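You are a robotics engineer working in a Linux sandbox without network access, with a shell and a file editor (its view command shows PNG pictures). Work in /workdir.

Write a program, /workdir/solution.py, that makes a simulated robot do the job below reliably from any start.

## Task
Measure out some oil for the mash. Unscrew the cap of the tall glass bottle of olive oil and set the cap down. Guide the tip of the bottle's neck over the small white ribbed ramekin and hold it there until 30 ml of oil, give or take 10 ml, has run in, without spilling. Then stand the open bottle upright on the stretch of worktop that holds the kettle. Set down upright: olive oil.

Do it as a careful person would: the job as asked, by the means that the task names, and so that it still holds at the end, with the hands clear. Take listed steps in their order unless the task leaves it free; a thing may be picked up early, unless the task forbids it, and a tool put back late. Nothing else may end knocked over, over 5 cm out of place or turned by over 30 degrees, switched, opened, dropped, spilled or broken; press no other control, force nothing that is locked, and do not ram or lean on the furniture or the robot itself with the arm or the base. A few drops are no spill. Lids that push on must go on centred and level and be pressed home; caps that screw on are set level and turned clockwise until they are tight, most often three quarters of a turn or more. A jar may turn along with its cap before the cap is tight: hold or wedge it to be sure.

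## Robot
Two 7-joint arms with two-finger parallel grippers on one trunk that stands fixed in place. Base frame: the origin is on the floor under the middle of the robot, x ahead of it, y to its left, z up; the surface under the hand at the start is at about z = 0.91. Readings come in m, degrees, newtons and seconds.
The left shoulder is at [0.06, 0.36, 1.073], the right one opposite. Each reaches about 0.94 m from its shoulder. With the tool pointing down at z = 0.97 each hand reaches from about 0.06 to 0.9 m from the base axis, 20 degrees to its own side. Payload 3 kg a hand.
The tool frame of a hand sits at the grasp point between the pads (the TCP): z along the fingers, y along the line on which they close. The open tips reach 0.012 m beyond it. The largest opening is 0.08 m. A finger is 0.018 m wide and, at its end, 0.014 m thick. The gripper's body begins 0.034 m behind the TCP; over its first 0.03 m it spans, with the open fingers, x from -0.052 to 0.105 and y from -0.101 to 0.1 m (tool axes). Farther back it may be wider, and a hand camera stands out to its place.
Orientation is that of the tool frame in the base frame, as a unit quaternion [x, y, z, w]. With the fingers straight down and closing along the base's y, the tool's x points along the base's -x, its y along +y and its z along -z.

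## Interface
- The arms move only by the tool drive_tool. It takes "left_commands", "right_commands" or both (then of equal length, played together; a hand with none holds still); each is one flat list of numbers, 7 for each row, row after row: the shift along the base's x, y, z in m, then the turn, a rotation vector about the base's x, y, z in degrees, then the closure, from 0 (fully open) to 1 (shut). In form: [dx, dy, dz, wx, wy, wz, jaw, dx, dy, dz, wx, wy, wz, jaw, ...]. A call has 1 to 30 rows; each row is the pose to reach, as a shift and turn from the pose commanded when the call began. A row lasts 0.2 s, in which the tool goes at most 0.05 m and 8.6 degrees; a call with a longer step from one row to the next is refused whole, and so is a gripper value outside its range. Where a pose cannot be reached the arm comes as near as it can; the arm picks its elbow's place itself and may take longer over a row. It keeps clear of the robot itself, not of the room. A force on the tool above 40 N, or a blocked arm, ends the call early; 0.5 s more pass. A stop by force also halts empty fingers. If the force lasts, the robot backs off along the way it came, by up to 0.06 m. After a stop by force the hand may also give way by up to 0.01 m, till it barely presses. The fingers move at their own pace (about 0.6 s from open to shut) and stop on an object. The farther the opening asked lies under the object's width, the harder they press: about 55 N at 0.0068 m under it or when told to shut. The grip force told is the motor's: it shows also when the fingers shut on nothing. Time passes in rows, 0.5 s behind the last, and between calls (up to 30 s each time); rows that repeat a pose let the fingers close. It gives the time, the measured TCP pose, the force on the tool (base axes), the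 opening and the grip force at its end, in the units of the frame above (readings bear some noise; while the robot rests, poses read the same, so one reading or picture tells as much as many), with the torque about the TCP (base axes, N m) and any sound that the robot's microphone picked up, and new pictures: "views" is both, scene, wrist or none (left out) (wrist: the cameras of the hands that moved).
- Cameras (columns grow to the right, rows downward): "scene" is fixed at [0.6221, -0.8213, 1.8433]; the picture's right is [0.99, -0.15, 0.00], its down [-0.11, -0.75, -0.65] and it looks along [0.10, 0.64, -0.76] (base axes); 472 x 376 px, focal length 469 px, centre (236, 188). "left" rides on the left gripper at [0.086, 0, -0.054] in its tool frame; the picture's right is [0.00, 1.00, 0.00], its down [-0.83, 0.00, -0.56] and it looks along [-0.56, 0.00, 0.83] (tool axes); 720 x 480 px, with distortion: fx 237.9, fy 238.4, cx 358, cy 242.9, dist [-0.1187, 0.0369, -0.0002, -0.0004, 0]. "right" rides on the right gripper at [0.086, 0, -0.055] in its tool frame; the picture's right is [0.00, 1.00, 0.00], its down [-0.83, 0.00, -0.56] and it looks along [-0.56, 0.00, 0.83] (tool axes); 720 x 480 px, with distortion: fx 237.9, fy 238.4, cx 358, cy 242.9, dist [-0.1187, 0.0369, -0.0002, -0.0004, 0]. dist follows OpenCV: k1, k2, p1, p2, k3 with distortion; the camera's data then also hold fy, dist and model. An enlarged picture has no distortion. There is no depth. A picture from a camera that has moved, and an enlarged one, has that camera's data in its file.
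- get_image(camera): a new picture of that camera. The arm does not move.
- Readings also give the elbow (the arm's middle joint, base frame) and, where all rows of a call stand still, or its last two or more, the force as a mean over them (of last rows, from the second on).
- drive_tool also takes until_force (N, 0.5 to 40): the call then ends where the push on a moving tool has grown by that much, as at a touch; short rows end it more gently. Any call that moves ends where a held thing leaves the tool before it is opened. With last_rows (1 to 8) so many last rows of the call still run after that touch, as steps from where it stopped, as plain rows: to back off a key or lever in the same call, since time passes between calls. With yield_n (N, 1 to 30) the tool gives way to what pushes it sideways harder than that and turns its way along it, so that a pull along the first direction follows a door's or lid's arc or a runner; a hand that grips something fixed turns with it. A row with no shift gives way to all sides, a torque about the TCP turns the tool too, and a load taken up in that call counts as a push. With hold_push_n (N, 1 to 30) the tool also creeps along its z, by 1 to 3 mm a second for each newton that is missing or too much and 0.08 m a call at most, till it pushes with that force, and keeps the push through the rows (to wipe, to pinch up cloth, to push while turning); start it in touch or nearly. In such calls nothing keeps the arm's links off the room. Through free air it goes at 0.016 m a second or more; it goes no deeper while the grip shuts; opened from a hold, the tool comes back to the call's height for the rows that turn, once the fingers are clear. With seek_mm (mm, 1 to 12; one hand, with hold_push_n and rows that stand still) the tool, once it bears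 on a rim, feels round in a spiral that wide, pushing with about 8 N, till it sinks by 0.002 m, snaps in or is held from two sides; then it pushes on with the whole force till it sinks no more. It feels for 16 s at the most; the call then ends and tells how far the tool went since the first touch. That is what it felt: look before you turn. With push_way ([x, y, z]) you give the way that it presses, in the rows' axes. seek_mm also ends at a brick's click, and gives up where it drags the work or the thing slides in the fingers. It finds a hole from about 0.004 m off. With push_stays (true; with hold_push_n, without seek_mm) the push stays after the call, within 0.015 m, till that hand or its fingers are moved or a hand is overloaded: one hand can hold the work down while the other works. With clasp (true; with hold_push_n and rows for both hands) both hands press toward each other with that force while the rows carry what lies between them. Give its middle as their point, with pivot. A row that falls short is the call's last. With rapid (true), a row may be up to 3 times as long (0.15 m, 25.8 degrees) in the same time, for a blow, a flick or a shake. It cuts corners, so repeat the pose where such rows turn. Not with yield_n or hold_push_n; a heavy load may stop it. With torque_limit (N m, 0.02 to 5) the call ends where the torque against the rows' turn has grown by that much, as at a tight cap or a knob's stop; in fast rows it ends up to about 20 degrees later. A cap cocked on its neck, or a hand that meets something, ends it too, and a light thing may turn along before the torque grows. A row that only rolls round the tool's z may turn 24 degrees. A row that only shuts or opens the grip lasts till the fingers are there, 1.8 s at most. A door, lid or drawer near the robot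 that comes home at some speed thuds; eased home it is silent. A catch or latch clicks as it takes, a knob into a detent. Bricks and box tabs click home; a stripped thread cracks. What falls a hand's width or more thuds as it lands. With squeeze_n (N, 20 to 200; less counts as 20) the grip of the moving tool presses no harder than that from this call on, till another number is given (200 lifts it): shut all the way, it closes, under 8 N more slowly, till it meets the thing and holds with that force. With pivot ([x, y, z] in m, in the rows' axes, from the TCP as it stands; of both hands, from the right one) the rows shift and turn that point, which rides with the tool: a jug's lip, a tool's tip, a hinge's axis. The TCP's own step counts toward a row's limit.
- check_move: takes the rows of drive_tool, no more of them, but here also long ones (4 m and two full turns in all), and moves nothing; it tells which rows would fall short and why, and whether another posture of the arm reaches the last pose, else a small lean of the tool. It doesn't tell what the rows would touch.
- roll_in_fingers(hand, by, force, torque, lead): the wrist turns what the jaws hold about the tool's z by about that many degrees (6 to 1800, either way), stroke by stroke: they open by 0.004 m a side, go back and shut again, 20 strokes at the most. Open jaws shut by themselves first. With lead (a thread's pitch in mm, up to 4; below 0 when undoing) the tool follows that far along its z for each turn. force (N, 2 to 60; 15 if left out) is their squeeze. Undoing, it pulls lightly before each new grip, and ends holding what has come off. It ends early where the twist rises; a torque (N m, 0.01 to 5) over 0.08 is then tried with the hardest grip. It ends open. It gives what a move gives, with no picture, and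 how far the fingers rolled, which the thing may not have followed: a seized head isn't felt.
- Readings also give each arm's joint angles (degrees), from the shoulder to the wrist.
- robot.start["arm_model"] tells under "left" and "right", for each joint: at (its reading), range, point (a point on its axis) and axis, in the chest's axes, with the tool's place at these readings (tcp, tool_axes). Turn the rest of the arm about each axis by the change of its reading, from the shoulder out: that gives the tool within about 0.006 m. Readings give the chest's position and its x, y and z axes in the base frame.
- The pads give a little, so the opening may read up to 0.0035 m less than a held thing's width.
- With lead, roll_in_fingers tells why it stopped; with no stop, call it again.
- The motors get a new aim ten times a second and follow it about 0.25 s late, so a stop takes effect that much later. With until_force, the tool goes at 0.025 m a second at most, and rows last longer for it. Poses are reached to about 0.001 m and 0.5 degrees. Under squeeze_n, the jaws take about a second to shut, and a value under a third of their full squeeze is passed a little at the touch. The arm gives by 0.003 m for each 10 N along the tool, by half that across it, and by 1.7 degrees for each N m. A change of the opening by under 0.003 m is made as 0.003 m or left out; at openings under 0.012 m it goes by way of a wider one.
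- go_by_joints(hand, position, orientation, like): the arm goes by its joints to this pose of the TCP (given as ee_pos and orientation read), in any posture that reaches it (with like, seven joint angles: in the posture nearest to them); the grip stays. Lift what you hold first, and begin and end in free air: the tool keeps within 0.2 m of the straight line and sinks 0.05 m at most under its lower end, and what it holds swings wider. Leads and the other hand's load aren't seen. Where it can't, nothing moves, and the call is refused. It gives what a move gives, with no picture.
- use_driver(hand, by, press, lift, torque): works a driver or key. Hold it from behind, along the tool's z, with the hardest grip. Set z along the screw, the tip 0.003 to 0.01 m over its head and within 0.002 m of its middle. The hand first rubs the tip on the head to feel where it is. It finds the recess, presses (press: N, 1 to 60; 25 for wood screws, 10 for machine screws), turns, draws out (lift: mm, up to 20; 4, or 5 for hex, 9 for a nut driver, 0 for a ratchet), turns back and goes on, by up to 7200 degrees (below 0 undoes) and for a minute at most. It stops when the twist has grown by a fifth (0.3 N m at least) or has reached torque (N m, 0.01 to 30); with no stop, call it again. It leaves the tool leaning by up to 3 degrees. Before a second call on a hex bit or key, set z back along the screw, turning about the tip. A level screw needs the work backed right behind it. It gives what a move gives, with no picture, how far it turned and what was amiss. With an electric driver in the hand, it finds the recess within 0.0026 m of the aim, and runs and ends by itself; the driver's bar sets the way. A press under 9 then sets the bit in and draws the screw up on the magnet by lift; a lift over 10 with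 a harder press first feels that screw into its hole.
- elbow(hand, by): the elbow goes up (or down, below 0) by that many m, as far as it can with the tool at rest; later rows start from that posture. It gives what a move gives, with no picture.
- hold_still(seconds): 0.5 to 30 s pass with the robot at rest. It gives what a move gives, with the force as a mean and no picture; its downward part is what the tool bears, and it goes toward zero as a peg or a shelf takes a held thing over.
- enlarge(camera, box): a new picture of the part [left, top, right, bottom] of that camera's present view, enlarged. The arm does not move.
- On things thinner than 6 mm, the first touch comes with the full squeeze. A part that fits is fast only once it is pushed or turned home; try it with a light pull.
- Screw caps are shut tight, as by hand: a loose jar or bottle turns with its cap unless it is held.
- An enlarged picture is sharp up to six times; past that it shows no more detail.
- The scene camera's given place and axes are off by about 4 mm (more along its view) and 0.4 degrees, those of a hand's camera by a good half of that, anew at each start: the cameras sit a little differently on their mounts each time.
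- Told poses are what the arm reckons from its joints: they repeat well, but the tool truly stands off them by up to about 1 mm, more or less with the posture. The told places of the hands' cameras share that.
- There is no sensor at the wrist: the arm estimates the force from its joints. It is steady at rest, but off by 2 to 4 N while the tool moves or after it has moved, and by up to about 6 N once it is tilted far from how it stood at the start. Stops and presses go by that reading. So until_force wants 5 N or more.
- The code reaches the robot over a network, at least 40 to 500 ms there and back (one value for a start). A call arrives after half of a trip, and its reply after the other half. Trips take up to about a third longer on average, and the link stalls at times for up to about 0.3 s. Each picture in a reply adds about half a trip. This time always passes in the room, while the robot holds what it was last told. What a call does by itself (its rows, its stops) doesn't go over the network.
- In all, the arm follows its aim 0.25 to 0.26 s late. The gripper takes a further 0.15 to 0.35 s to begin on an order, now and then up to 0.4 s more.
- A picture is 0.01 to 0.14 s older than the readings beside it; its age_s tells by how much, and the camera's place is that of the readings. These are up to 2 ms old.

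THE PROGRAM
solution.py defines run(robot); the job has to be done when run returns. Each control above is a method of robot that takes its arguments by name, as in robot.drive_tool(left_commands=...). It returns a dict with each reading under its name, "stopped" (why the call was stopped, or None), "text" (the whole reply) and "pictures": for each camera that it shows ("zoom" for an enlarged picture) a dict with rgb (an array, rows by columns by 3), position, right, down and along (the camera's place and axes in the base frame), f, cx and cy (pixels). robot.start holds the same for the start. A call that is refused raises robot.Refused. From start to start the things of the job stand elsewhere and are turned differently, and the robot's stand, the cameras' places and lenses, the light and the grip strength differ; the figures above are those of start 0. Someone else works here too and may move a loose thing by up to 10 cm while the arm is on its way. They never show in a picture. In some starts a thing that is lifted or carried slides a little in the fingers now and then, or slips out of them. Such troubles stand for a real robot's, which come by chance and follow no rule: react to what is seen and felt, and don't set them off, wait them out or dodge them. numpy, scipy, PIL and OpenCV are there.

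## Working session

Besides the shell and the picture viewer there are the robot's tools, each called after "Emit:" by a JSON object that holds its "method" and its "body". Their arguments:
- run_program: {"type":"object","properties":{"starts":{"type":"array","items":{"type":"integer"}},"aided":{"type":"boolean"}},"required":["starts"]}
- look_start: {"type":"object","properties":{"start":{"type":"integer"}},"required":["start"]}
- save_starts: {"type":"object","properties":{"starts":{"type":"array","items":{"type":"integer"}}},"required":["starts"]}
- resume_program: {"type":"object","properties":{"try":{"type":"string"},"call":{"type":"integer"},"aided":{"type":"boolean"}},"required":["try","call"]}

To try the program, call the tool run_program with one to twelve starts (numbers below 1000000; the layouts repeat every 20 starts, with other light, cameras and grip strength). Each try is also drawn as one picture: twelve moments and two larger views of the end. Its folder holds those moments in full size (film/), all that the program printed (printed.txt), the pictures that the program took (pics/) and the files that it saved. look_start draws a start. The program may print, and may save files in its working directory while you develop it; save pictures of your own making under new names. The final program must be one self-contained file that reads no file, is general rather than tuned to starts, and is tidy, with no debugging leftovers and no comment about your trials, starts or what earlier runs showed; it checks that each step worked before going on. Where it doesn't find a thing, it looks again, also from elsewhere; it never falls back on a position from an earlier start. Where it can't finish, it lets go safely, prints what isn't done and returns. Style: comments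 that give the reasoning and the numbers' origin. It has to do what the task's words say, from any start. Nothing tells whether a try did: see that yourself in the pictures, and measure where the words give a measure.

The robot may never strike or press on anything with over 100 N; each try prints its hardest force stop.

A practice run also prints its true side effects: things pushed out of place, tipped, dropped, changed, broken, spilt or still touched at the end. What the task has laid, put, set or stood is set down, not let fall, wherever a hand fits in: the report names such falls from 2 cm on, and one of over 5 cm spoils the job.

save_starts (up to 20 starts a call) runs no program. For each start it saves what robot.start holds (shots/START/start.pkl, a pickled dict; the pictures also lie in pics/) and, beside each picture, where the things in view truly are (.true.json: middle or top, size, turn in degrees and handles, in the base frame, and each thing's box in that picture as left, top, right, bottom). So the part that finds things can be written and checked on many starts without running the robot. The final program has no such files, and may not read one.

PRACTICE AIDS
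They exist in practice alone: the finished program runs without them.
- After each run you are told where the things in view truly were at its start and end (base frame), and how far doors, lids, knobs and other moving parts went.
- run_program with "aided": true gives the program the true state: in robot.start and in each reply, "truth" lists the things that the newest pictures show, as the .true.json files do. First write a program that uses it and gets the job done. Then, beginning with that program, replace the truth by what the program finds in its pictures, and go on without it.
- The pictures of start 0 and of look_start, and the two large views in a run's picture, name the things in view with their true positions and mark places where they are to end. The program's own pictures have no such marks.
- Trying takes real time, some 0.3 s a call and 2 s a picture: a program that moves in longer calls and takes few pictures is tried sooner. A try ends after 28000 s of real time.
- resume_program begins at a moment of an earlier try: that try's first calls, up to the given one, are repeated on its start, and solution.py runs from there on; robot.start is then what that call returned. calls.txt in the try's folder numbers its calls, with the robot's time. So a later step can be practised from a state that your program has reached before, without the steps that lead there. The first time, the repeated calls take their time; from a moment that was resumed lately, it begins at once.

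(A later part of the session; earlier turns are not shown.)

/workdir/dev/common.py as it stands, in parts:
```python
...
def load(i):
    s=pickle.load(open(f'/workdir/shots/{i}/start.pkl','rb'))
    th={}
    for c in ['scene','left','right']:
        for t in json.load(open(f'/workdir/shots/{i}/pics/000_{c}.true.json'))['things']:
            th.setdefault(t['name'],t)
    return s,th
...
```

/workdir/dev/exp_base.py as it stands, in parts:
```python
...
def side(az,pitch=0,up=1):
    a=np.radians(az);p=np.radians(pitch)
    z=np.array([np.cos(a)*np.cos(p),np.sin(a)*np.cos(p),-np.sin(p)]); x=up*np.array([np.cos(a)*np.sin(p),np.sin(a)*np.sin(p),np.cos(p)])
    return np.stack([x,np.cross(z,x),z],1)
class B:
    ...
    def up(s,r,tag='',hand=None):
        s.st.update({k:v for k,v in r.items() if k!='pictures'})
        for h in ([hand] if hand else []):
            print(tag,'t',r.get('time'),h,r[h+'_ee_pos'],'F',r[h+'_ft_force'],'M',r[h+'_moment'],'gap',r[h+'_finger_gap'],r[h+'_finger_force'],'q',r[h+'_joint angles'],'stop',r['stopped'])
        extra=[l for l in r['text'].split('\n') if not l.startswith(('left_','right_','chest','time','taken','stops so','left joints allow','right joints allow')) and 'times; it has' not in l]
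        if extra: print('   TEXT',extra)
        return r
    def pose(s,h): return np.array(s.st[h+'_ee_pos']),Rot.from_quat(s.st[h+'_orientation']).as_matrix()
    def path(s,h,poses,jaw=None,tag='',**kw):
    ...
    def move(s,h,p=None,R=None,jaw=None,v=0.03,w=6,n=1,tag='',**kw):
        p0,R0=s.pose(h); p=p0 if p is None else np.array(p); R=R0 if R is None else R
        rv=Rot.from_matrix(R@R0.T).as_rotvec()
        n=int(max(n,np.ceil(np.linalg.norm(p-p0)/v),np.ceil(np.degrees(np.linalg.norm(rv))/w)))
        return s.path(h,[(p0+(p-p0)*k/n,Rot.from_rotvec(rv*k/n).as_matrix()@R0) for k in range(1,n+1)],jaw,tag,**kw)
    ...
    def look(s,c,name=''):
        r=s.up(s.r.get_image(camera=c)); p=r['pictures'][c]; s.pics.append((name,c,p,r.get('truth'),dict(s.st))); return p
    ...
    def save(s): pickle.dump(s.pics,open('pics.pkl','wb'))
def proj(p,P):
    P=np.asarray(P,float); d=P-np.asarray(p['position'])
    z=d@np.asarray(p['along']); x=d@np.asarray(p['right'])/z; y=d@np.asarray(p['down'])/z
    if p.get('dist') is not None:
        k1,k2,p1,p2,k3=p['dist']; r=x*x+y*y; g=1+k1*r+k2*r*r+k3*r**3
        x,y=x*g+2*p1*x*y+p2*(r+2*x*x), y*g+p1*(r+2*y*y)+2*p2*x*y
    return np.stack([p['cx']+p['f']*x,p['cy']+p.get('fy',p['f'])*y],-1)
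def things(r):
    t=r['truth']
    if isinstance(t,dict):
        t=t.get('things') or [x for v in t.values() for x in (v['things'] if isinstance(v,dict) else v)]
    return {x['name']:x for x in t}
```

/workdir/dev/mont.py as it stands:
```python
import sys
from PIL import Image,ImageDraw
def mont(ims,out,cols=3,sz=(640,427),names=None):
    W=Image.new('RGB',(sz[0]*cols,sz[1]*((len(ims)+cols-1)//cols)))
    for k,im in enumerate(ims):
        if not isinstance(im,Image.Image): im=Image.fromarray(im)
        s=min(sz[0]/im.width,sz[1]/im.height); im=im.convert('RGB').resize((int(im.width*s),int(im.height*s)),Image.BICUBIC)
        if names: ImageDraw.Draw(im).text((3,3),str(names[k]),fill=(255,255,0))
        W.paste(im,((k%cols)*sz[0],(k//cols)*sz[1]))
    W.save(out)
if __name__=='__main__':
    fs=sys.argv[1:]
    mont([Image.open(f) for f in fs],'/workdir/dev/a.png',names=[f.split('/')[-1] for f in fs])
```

View /workdir/dev/a.png

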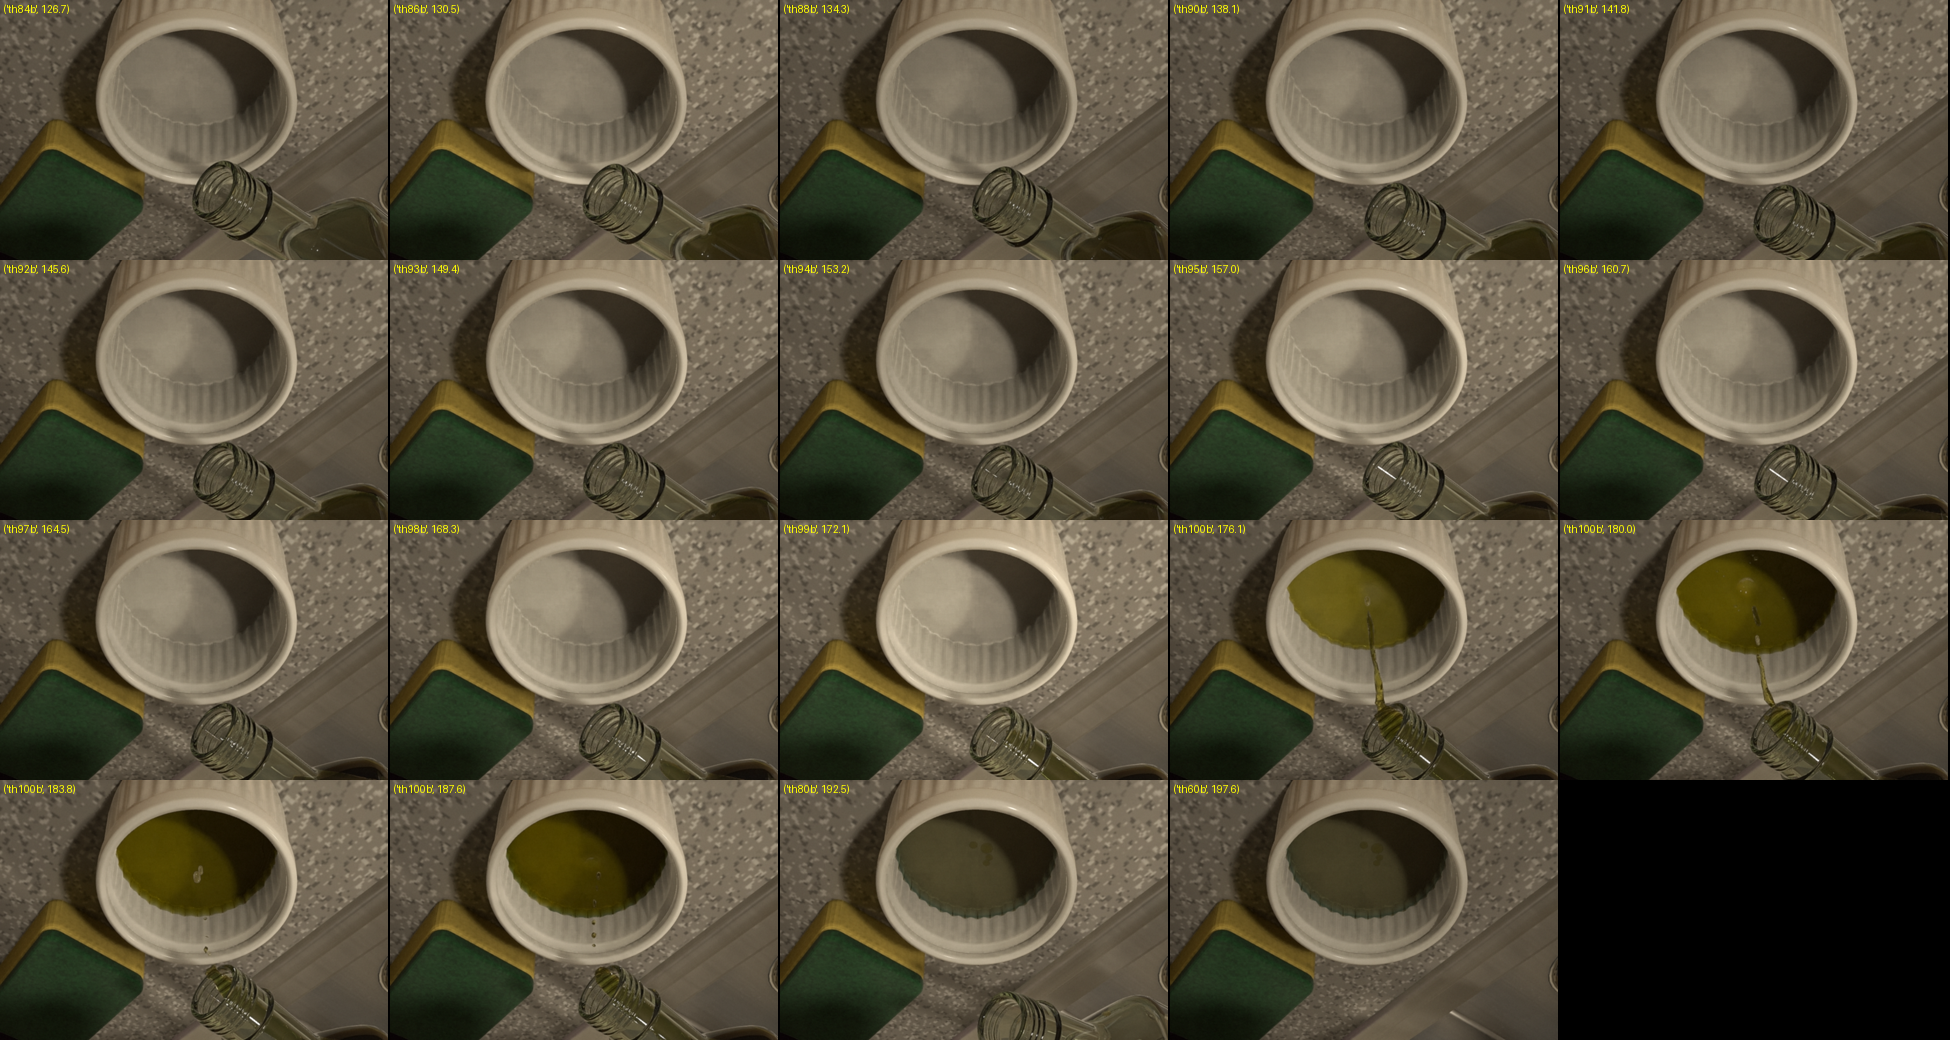

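```bash
cd /workdir; R=runs/007_start5; python3 -c "
import sys;sys.path.insert(0,'dev')
from mont import *
import pickle,numpy as np
from scipy.spatial.transform import Rotation as Rot
P=pickle.load(open('$R/pics.pkl','rb'))
for n,c,p,t,s in P:
    b=[x for x in (t or []) if x['name']=='olive oil bottle']
    if b:
        R=Rot.from_quat(s['left_orientation']).as_matrix()
        print(n,s['time'],(R.T@(np.array(b[0]['centre'])-s['left_ee_pos'])).round(4),b[0]['tilt'],round(np.degrees(np.arccos(R[2,0])),1),b[0]['foot_top_z'],s['left_ft_force'],s['left_moment'])
Q=[x for x in P if x[0].startswith('th')]
Q=[Q[i] for i in (29,30,31,33,37,39)]
print(Q[0][2]['rgb'].shape,Q[0][2]['f'])
mont([p['rgb'] for n,c,p,t,s in Q],'dev/a.png',cols=3,sz=(660,440),names=[(x[0],x[4]['time']) for x in Q])
print([x for x in Q[-1][3] if x['name']=='ramekin'])
"
```

```text
 103.4 [0.0094 0.0003 0.008 ] 0 0.5 [0.91, 1.198] [-0.1, -0.9, -0.8] [-0.37, -0.08, -0.29]
watch 113.4 [0.0092 0.0001 0.0086] 60 60.2 [0.93, 1.127] [1.7, -0.9, -4.0] [-0.05, -0.04, 0.05]
 113.4 [0.0092 0.0001 0.0086] 60 60.2 [0.93, 1.127] [1.7, -0.9, -4.0] [-0.05, -0.04, 0.05]
th70 115.7 [0.0097 0.0005 0.0084] 70 69.8 [0.929, 1.087] [0.0, -0.6, -4.3] [-0.19, -0.18, -0.04]
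th70b 118.3 [0.0096 0.0004 0.0084] 70 69.8 [0.929, 1.087] [0.1, -0.2, -4.0] [-0.24, -0.19, -0.05]
th80 120.1 [ 0.0103 -0.0001  0.0083] 80 80.0 [0.93, 1.042] [-0.1, 0.2, -4.2] [-0.26, -0.17, -0.09]
th80b 122.7 [ 0.0099 -0.0001  0.0083] 80 79.9 [0.93, 1.042] [-0.1, -0.1, -4.2] [-0.19, -0.17, -0.11]
th84 124.1 [ 0.0098 -0.0006  0.0099] 84 84.5 [0.932, 1.024] [-0.5, -0.4, -3.6] [0.0, -0.14, -0.07]
th84b 126.7 [ 0.0106 -0.0001  0.0082] 84 84.2 [0.932, 1.025] [-0.9, -0.4, -3.4] [-0.07, -0.24, 0.0]
th86 127.9 [ 0.0102 -0.0004  0.0085] 86 86.2 [0.943, 1.026] [-0.4, 0.8, -4.4] [-0.12, -0.14, -0.1]
th86b 130.5 [ 0.0102 -0.0004  0.0082] 86 86.0 [0.943, 1.026] [0.0, 0.6, -3.8] [-0.17, -0.1, -0.03]
th88 131.7 [ 0.0105 -0.      0.008 ] 88 87.8 [0.953, 1.027] [1.5, -0.3, -5.0] [-0.13, 0.08, 0.06]
th88b 134.3 [ 0.0104 -0.0003  0.0084] 88 87.9 [0.953, 1.027] [0.7, -0.2, -3.3] [-0.09, 0.03, -0.07]
th90 135.5 [ 0.0103 -0.0001  0.0094] 85 90.0 [0.95, 1.036] [0.8, 0.5, -4.3] [-0.15, 0.12, 0.04]
th90b 138.1 [ 0.0099 -0.0001  0.0097] 85 90.0 [0.95, 1.036] [0.8, 0.4, -3.8] [-0.16, 0.18, 0.03]
th91 139.3 [0.0098 0.0001 0.0088] 86 90.7 [0.954, 1.038] [0.8, -0.2, -3.9] [-0.05, 0.08, -0.15]
th91b 141.8 [0.0105 0.0004 0.0094] 86 90.7 [0.954, 1.038] [0.7, -0.3, -4.1] [-0.08, 0.03, -0.12]
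th92 143.1 [0.0098 0.0003 0.0096] 87 92.2 [0.96, 1.036] [0.6, 0.5, -4.6] [-0.2, -0.07, -0.01]
th92b 145.6 [0.0097 0.0003 0.0099] 87 92.2 [0.961, 1.036] [0.4, 0.4, -4.3] [-0.19, -0.09, -0.01]
th93 146.9 [ 0.0105 -0.0002  0.0093] 88 93.2 [0.965, 1.036] [-0.3, 0.9, -3.3] [-0.3, -0.2, -0.1]
th93b 149.4 [0.0105 0.     0.0097] 88 93.2 [0.966, 1.037] [-0.2, 0.5, -3.4] [-0.28, -0.24, -0.1]
th94 150.7 [0.0102 0.0004 0.0102] 89 93.8 [0.969, 1.037] [-0.1, -0.4, -3.9] [-0.22, -0.08, -0.11]
th94b 153.2 [0.0104 0.0003 0.0099] 89 93.8 [0.969, 1.037] [0.1, -0.4, -3.5] [-0.23, -0.15, -0.12]
th95 154.4 [0.0096 0.0005 0.0105] 90 95.2 [0.974, 1.037] [0.2, 0.9, -3.1] [-0.2, -0.1, -0.05]
th95b 157.0 [0.0103 0.0003 0.0091] 90 95.3 [0.974, 1.037] [0.1, 0.6, -3.8] [-0.07, -0.16, 0.0]
th96 158.2 [ 0.0103 -0.0003  0.009 ] 91 95.6 [0.976, 1.041] [0.1, -0.6, -4.5] [0.02, -0.11, -0.02]
th96b 160.7 [ 0.0103 -0.0003  0.0089] 91 95.6 [0.976, 1.041] [0.1, -0.6, -4.4] [0.02, -0.11, -0.02]
th97 162.0 [0.01   0.     0.0097] 92 97.2 [0.975, 1.048] [-0.3, -0.1, -3.6] [-0.06, -0.06, -0.14]
th97b 164.5 [0.0105 0.0001 0.0095] 92 97.2 [0.975, 1.048] [-0.5, 0.0, -3.5] [-0.07, -0.04, -0.12]
th98 165.8 [ 0.01   -0.0001  0.0098] 93 98.0 [0.974, 1.052] [0.0, -0.7, -4.4] [0.09, -0.01, -0.06]
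th98b 168.3 [ 0.01   -0.0002  0.0096] 93 98.0 [0.974, 1.052] [0.1, -0.6, -4.4] [0.09, 0.0, -0.06]
th99 169.6 [0.0099 0.0002 0.0101] 94 98.8 [0.976, 1.057] [0.4, -0.5, -4.0] [0.11, -0.02, -0.24]
th99b 172.1 [ 0.0107 -0.      0.0099] 94 98.9 [0.976, 1.057] [0.4, -0.6, -3.9] [0.1, -0.02, -0.23]
th100 173.3 [ 0.0102 -0.0002  0.0093] 95 100.1 [0.975, 1.062] [-0.2, -1.3, -2.7] [0.11, -0.2, -0.07]
th100b 176.1 [ 0.0101 -0.0001  0.0099] 95 100.1 [0.975, 1.062] [0.0, -1.1, -3.1] [-0.05, -0.19, -0.03]
th100 177.5 [ 0.011  -0.0002  0.0094] 95 100.2 [0.974, 1.062] [0.6, -1.1, -3.0] [0.01, 0.12, 0.07]
th100b 180.0 [ 0.0102 -0.0004  0.0094] 95 100.3 [0.974, 1.062] [0.9, -0.9, -3.1] [0.0, 0.12, 0.04]
th100 181.3 [ 0.0099 -0.0002  0.01  ] 95 99.7 [0.976, 1.061] [0.1, -0.3, -3.6] [-0.12, -0.06, -0.03]
th100b 183.8 [ 0.01   -0.0002  0.01  ] 95 99.7 [0.976, 1.061] [0.0, -0.4, -3.6] [-0.12, -0.07, -0.03]
th100 185.0 [ 0.0095 -0.0005  0.0099] 95 100.1 [0.975, 1.062] [-0.3, -0.2, -3.1] [-0.09, -0.15, -0.11]
th100b 187.6 [ 0.0098 -0.0005  0.0101] 95 100.1 [0.975, 1.062] [-0.4, -0.1, -3.0] [-0.1, -0.15, -0.11]
th80 190.0 [ 0.0095 -0.0001  0.01  ] 75 80.0 [0.917, 1.051] [0.8, -0.4, -3.8] [-0.23, 0.09, 0.03]
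th80b 192.5 [ 0.0104 -0.0001  0.01  ] 75 80.0 [0.917, 1.051] [0.6, -0.3, -3.7] [-0.2, 0.03, -0.01]
th60 195.0 [ 0.0094 -0.0002  0.0097] 55 60.1 [0.919, 1.135] [0.0, 0.1, -3.5] [-0.2, -0.11, -0.12]
th60b 197.6 [ 0.0095 -0.0001  0.0099] 55 60.1 [0.919, 1.135] [0.0, 0.1, -3.6] [-0.2, -0.11, -0.12]
 197.6 [ 0.0095 -0.0001  0.0099] 55 60.1 [0.919, 1.135] [0.0, 0.1, -3.6] [-0.2, -0.11, -0.12]
 197.6 [ 0.0095 -0.0001  0.0099] 55 60.1 [0.919, 1.135] [0.0, 0.1, -3.6] [-0.2, -0.11, -0.12]
(482, 720, 3) 1089.6
[{'name': 'ramekin', 'centre': [0.765, 0.094, 0.933], 'size': [0.09, 0.088, 0.046], 'yaw': -39.0, 'tilt': 0, 'foot_top_z': [0.91, 0.956]}]
```

View /workdir/dev/a.png

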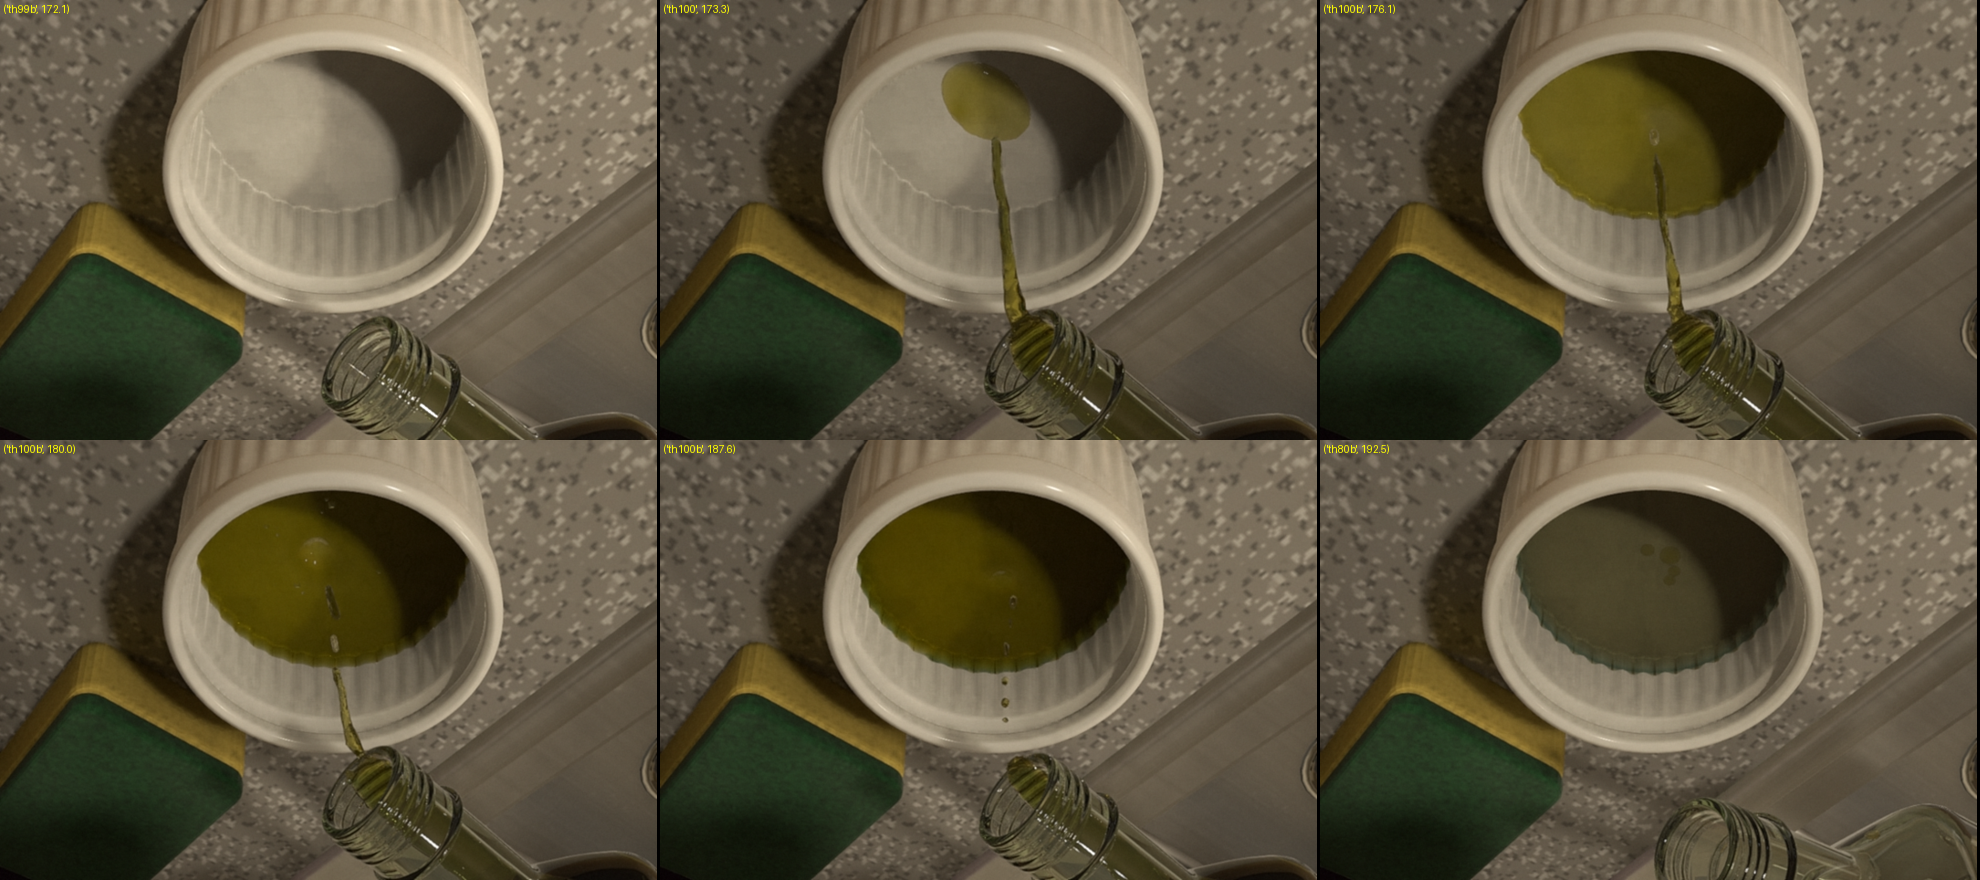

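```bash
cd /workdir
cat > dev/e4.py <<'E'
def inhand(b,tag):
    b.look('left'); t=[x for x in b.pics.pop()[3] if x['name']=='olive oil bottle']
    if not t: print(tag,'not seen'); return None
    p,R=b.pose('left'); t=t[0]
    print('IH',tag,b.st['time'],(R.T@(np.array(t['centre'])-p)).round(4),'tilt',t['tilt'],round(np.degrees(np.arccos(R[2,0])),1),t['foot_top_z'],b.st['left_finger_gap'],b.st['left_finger_force'],b.st['left_ft_force'])
    return t
def run(robot):
    b=B(robot)
    b.move('right',[0.4,-0.35,1.38])
    def wiggle(tag,p,R,n,d):
        for k in range(n):
            r=b.move('left',p+np.array(d)*(-1)**k,R,v=0.012)
            t=inhand(b,tag)
            if r['stopped'] or r['left_finger_gap']<0.05:
                print('LOST',r['stopped']); return t
    R=side(-80); p=np.array([0.62,-0.03,1.06])
    for k in range(3):
        p0,R0=b.pose('left'); b.move('left',p0+[0,0,0.03],v=0.01); inhand(b,'lift')
        t=wiggle('upright',p,R,14,[0.03,0,0])
        if t is None: break
        b.move('left',jaw=0,n=3); R1=side(t['yaw']); g=np.array([*t['centre'][:2],1.03])-0.008*R1[:,2]
        b.move('left',g-0.07*R1[:,2],R1); b.move('left',g,R1,v=0.015); b.move('left',jaw=1)
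    b.move('left',[0.62,0.0,1.1],side(-90),v=0.02)
    RA=Rot.from_rotvec([0,-np.pi/2,0]).as_matrix()@side(-90)
    b.move('left',[0.62,-0.02,1.08],RA,w=5)
    if wiggle('A',np.array([0.62,-0.02,1.04]),RA,30,[0.02,0,0]): return
    b.move('left',[0.62,0.0,1.1],side(-90),w=5)
    b.move('left',[0.62,0.05,1.06],side(-95,90),w=5)
    wiggle('B',np.array([0.62,0.05,1.0]),side(-95,90),30,[0.02,0,0])
E
cat dev/exp_base.py dev/e4.py > solution.py
```

```text
(no output)
```

Emit:
{"method": "resume_program", "body": {"try": "002_start5", "call": 12, "aided": true}}

```text
start 5: the program ran to its end; ended at 175 s after 155 calls; force stops 0; side effects: oil tipped; oil is still touched; picture: runs/008_start5/film.png
truly, at the start (base frame, m): olive oil bottle middle [0.642, -0.133, 1.054], turned -73.0 degrees; ramekin middle [0.765, 0.094, 0.933], turned -39.0 degrees; right kitchen unit worktop top [0.788, -0.099, 0.91], turned -90.0 degrees; lid middle [0.642, -0.133, 1.191], turned -73.0 degrees
truly, at the end (base frame, m): olive oil bottle middle [0.601, 0.051, 0.988], turned -95.0 degrees; ramekin middle [0.765, 0.094, 0.933], turned -39.0 degrees; right kitchen unit worktop top [0.788, -0.099, 0.91], turned -90.0 degrees; lid middle [0.589, -0.082, 1.022], turned -95.0 degrees; kitchen unit cupboard drawer middle [0.726, -0.096, 0.779], slid to 0.0 (shut 0.0, open 0.475); sponge middle [0.89, 0.09, 0.926]; kettle switch middle [0.801, -0.227, 0.948], turned to 0.0 degrees (shut 0.0, open 14.0); tumbler middle [0.663, -0.3, 0.956], turned 180.0 degrees; kettle base middle [0.898, -0.172, 0.921], turned -90.0 degrees; kettle middle [0.898, -0.203, 1.024], turned -90.0 degrees; kettle lid middle [0.899, -0.175, 1.125], turned to -0.0 degrees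 (shut 0.0, open 82.0); dish soap middle [0.998, 0.09, 1.021], turned -90.0 degrees; lid middle [0.998, 0.09, 1.124], turned -90.0 degrees
truly, parts that move: kettle lid turns from 0 (shut) to 82 (open) degrees: -0 at the start, -0 to -0 on the way, -0 at the end; kettle switch turns from 0 (shut) to 14 (open) degrees: 0 at the start, 0 to 0 on the way, 0 at the end; kitchen unit cupboard drawer slides from 0 (shut) to 475 (open) mm: 0 at the start, 0 to 0 on the way, 0 at the end
 49.1 [0.7, 0.9, -4.5]
 t 157.8 left [0.64, 0.0494, 0.9995] F [0.3, -0.8, -4.8] M [-0.16, 0.01, 0.13] gap 0.0616 49.7 q [17.2, 23.2, 12.5, 98.1, -5.7, 59.4, 116.8] stop None
IH B 157.8 [-0.0016  0.0001  0.0115] tilt 83 90.0 [0.941, 1.035] 0.0616 49.7 [0.3, -0.8, -4.8]
 t 159.7 left [0.5992, 0.0502, 1.0008] F [0.2, -0.1, -4.5] M [-0.14, -0.02, -0.04] gap 0.0616 48.5 q [17.7, 16.9, 13.2, 107.2, -4.7, 56.4, 118.0] stop None
IH B 159.7 [-0.0008 -0.0007  0.0108] tilt 83 90.2 [0.942, 1.037] 0.0616 48.5 [0.2, -0.1, -4.5]
 t 161.5 left [0.6406, 0.05, 0.9991] F [-0.1, 0.7, -3.8] M [-0.44, -0.25, 0.02] gap 0.0616 49.1 q [15.1, 23.4, 14.9, 98.1, -6.9, 59.4, 117.4] stop None
IH B 161.5 [-0.002  -0.0002  0.0111] tilt 83 90.0 [0.941, 1.035] 0.0616 49.1 [-0.1, 0.7, -3.8]
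 t 163.4 left [0.5995, 0.05, 1.0008] F [1.1, -1.2, -3.2] M [-0.02, 0.08, 0.0] gap 0.0616 48.5 q [15.5, 17.1, 15.7, 107.2, -5.6, 56.5, 118.6] stop None
IH B 163.4 [-0.001  -0.0004  0.0108] tilt 83 90.2 [0.943, 1.037] 0.0616 48.5 [1.1, -1.2, -3.2]
 t 165.2 left [0.6404, 0.0495, 0.9997] F [0.1, -1.1, -4.8] M [-0.08, 0.06, -0.25] gap 0.0616 49.2 q [15.3, 23.3, 14.6, 98.1, -6.4, 59.3, 116.6] stop None
IH B 165.2 [-0.0015  0.0005  0.0117] tilt 79 89.7 [0.931, 1.045] 0.0616 49.2 [0.1, -1.1, -4.8]
 t 167.1 left [0.6, 0.0512, 1.0] F [2.1, 0.6, -3.6] M [-0.2, 0.12, 0.02] gap 0.0616 49.0 q [15.8, 17.2, 15.2, 107.1, -5.3, 56.6, 118.4] stop None
IH B 167.1 [-0.0008  0.      0.012 ] tilt 80 90.1 [0.932, 1.044] 0.0616 49.0 [2.1, 0.6, -3.6]
 t 168.9 left [0.6398, 0.05, 0.9999] F [-0.2, 1.4, -3.1] M [-0.37, -0.09, -0.03] gap 0.0616 49.1 q [15.8, 23.0, 14.1, 98.5, -6.6, 58.9, 117.4] stop None
IH B 168.9 [-0.001  -0.      0.0119] tilt 80 90.0 [0.932, 1.045] 0.0616 49.1 [-0.2, 1.4, -3.1]
 t 170.8 left [0.5999, 0.0499, 1.0001] F [1.4, -0.3, -3.1] M [-0.2, 0.04, -0.02] gap 0.0616 48.8 q [16.2, 17.1, 14.8, 107.2, -5.1, 56.3, 118.3] stop None
IH B 170.8 [-0.0011  0.      0.0111] tilt 80 89.9 [0.932, 1.045] 0.0616 48.8 [1.4, -0.3, -3.1]
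 t 172.6 left [0.6401, 0.0499, 0.9994] F [-0.7, -0.2, -3.4] M [-0.17, -0.16, 0.07] gap 0.0616 48.8 q [16.1, 23.2, 13.8, 98.2, -6.3, 59.3, 116.7] stop None
IH B 172.6 [-0.0011  0.0002  0.0124] tilt 76 90.0 [0.922, 1.053] 0.0616 48.8 [-0.7, -0.2, -3.4]
 t 174.6 left [0.6005, 0.0497, 1.001] F [1.3, -1.1, -4.4] M [-0.11, -0.01, -0.32] gap 0.0616 48.5 q [16.6, 17.3, 14.4, 106.8, -5.1, 56.7, 118.3] stop None
IH B 174.6 [-0.0013 -0.0004  0.013 ] tilt 76 90.1 [0.923, 1.053] 0.0616 48.5 [1.3, -1.1, -4.4]
```

```bash
cd /workdir; R=$(ls -d runs/* | tail -1); grep -E 'IH|LOST|TEXT' $R/printed.txt | cut -c1-130 | awk '{print}' | sed 's/  */ /g' | awk 'NR<18 || NR%2==0'
```

```text
IH lift 18.6 [ 0.0068 -0.0001 0.008 ] tilt 0 0.0 [0.923, 1.211] 0.0616 49.3 [1.0, -1.5, -5.8]
IH upright 21.2 [0.0075 0.0004 0.0088] tilt 0 0.2 [0.923, 1.211] 0.0616 48.6 [0.9, -1.9, -4.8]
IH upright 23.3 [ 0.0065 -0.0002 0.0077] tilt 1 0.4 [0.923, 1.212] 0.0616 49.3 [0.7, -1.1, -4.7]
IH upright 25.4 [0.0069 0.0003 0.0077] tilt 0 0.2 [0.923, 1.211] 0.0616 48.9 [0.1, -1.1, -4.8]
IH upright 27.6 [0.007 0.001 0.0084] tilt 0 0.4 [0.923, 1.212] 0.0616 49.3 [0.8, -0.3, -5.1]
IH upright 29.7 [ 0.0068 -0.0001 0.0077] tilt 0 0.4 [0.922, 1.21] 0.0616 49.0 [0.2, -1.1, -4.9]
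 print('IH',tag,b.st['time'],(R.T@(np.array(t['centre'])-p)).round(4),'tilt',t['tilt'],round(np.degrees(np.arccos(R[2,0])),1),t['
IH upright 31.7 [0.0068 0.0008 0.0085] tilt 0 nan [0.923, 1.212] 0.0616 49.4 [1.9, -2.1, -4.8]
IH upright 33.7 [ 0.0069 -0.0002 0.0077] tilt 0 0.0 [0.923, 1.211] 0.0616 49.0 [0.0, -0.6, -4.2]
IH upright 35.8 [0.0069 0.001 0.0082] tilt 0 0.1 [0.923, 1.211] 0.0616 48.9 [0.8, -1.6, -4.1]
IH upright 37.8 [ 0.0071 -0.0004 0.0078] tilt 0 0.0 [0.922, 1.211] 0.0616 49.1 [1.9, -0.7, -5.0]
IH upright 39.8 [0.0019 0.0002 0.0091] tilt 0 nan [0.917, 1.206] 0.0616 48.7 [1.0, -0.4, -4.7]
IH upright 41.9 [ 0.0011 -0.0001 0.0082] tilt 0 0.1 [0.917, 1.205] 0.0616 49.3 [1.1, -1.5, -5.3]
IH upright 43.9 [0.0012 0.0002 0.0086] tilt 0 nan [0.917, 1.206] 0.0616 49.3 [1.6, -1.1, -4.1]
IH upright 45.9 [ 0.0021 -0.0009 0.008 ] tilt 1 0.1 [0.917, 1.206] 0.0616 49.5 [0.2, -1.8, -4.8]
IH upright 48.0 [0.0019 0.0002 0.0089] tilt 1 0.3 [0.918, 1.206] 0.0616 49.1 [0.6, -0.7, -4.1]
IH A 55.6 [0.0026 0.0004 0.0089] tilt 90 90.0 [1.008, 1.07] 0.0616 49.5 [0.3, -0.4, -5.4]
IH A 57.5 [0.0024 0.0002 0.0089] tilt 90 90.3 [1.008, 1.071] 0.0616 49.1 [1.7, -1.7, -3.5]
IH A 61.2 [0.0018 0.0007 0.0088] tilt 90 89.6 [1.007, 1.071] 0.0616 48.5 [1.4, -0.7, -6.2]
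IH A 65.0 [0.0029 0.0001 0.0087] tilt 90 90.0 [1.009, 1.071] 0.0616 49.2 [0.6, -1.4, -4.2]
IH A 68.7 [0.0031 0. 0.0092] tilt 90 89.9 [1.009, 1.071] 0.0616 49.5 [1.5, -0.9, -5.2]
IH A 72.4 [0.0019 0.0006 0.0087] tilt 90 90.0 [1.008, 1.07] 0.0616 48.6 [0.7, -1.7, -4.6]
IH A 76.1 [0.0027 0.0009 0.0081] tilt 90 90.4 [1.008, 1.071] 0.0616 48.8 [0.5, -0.2, -4.7]
IH A 79.8 [0.0029 0.0003 0.0095] tilt 90 89.7 [1.008, 1.071] 0.0616 48.9 [1.6, -1.3, -4.7]
IH A 83.5 [0.0027 0.0011 0.0091] tilt 90 90.0 [1.008, 1.07] 0.0616 48.8 [0.4, -0.5, -4.7]
IH A 87.2 [0.0021 0.0001 0.0088] tilt 90 89.8 [1.008, 1.071] 0.0616 48.6 [1.2, -1.8, -4.7]
IH A 90.9 [0.0018 0.0001 0.0085] tilt 90 90.1 [1.008, 1.071] 0.0616 48.7 [1.1, -1.0, -3.6]
IH A 94.6 [0.0025 0.0003 0.0093] tilt 90 89.7 [1.008, 1.071] 0.0616 48.8 [1.1, -1.4, -5.6]
IH A 98.3 [0.0021 0.0011 0.0086] tilt 90 90.1 [1.008, 1.071] 0.0616 48.7 [1.0, -1.6, -4.9]
IH A 102.0 [0.0026 0.0006 0.0086] tilt 90 90.0 [1.008, 1.071] 0.0616 48.5 [0.7, -1.5, -4.1]
IH A 105.7 [0.0023 0.0008 0.0084] tilt 90 89.8 [1.008, 1.071] 0.0616 49.1 [1.4, -1.3, -4.7]
IH A 109.4 [0.0025 0.0007 0.0082] tilt 90 90.2 [1.009, 1.071] 0.0616 48.5 [1.3, -1.3, -4.9]
IH B 122.9 [-0.0007 -0. 0.0112] tilt 84 90.2 [0.942, 1.035] 0.0616 48.3 [2.0, 0.8, -3.5]
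IH B 126.6 [-0.0014 0.0001 0.0111] tilt 83 89.8 [0.942, 1.036] 0.0616 49.2 [0.7, 0.5, -2.4]
IH B 130.2 [-0.0014 -0.0002 0.0111] tilt 84 90.2 [0.943, 1.036] 0.0616 48.7 [0.8, 0.4, -3.3]
IH B 133.9 [-0.0014 0.0005 0.0115] tilt 84 90.2 [0.942, 1.036] 0.0616 49.4 [0.7, -0.7, -4.1]
IH B 137.6 [-0.0009 0. 0.0115] tilt 83 89.9 [0.942, 1.037] 0.0616 48.9 [0.3, -0.1, -2.8]
IH B 141.3 [-0.0011 0. 0.0113] tilt 84 90.1 [0.942, 1.036] 0.0616 48.9 [0.6, 0.8, -3.8]
IH B 145.0 [-0.0016 0.0006 0.0113] tilt 84 90.1 [0.942, 1.036] 0.0616 48.6 [0.5, -0.6, -3.8]
IH B 148.7 [-0.0014 -0.001 0.0111] tilt 83 89.8 [0.941, 1.036] 0.0616 49.6 [0.4, -0.6, -3.7]
IH B 152.3 [-0.0012 0.0002 0.0118] tilt 84 90.3 [0.942, 1.035] 0.0616 49.1 [-0.1, -1.0, -3.7]
IH B 156.0 [-0.0009 -0.0001 0.0117] tilt 83 89.9 [0.942, 1.037] 0.0616 49.1 [0.7, 0.9, -4.5]
IH B 159.7 [-0.0008 -0.0007 0.0108] tilt 83 90.2 [0.942, 1.037] 0.0616 48.5 [0.2, -0.1, -4.5]
IH B 163.4 [-0.001 -0.0004 0.0108] tilt 83 90.2 [0.943, 1.037] 0.0616 48.5 [1.1, -1.2, -3.2]
IH B 167.1 [-0.0008 0. 0.012 ] tilt 80 90.1 [0.932, 1.044] 0.0616 49.0 [2.1, 0.6, -3.6]
IH B 170.8 [-0.0011 0. 0.0111] tilt 80 89.9 [0.932, 1.045] 0.0616 48.8 [1.4, -0.3, -3.1]
IH B 174.6 [-0.0013 -0.0004 0.013 ] tilt 76 90.1 [0.923, 1.053] 0.0616 48.5 [1.3, -1.1, -4.4]
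```

```bash
cd /workdir
cat > dev/e5.py <<'E'
def run(robot):
    b=B(robot)
    R=side(0,78,-1)
    tg={'left':np.array([0.45,0.12,1.45])-R@[0.086,0,-0.054],'right':np.array([0.45,-0.28,1.45])-R@[0.086,0,-0.054]}
    rows={}
    for h in tg:
        p0,R0=b.pose(h); rv=Rot.from_matrix(R@R0.T).as_rotvec(degrees=True)
        rows[h+'_commands']=[float(x) for k in range(1,9) for x in [*((tg[h]-p0)*k/8),*(rv*k/8),0]]
    b.up(robot.drive_tool(**rows),'s','left')
    th={}
    for h in tg:
        p=b.look(h,'full'); th.update({x['name']:x for x in b.pics[-1][3]})
        def zoom(P,name):
            uv=proj(p,np.array(P)); lo=np.maximum(uv.min(0),0); hi=np.minimum(uv.max(0),[719,479]); b.zoom(h,[*lo,*hi],name)
        zoom([[x,y,0.91] for x in (0.44,0.6,1.1) for y in (-0.52,-0.2,0.12,0.26)]+[[0.9,-0.1,1.2]],'top')
        c=things(robot.start)['olive oil bottle']['centre']
        zoom([[c[0]+x,c[1]+y,z] for x in (-.05,.05) for y in (-.05,.05) for z in (0.91,1.2)],'bottle')
    b.save()
E
cat dev/exp_base.py dev/e5.py > solution.py
```

```text
(no output)
```

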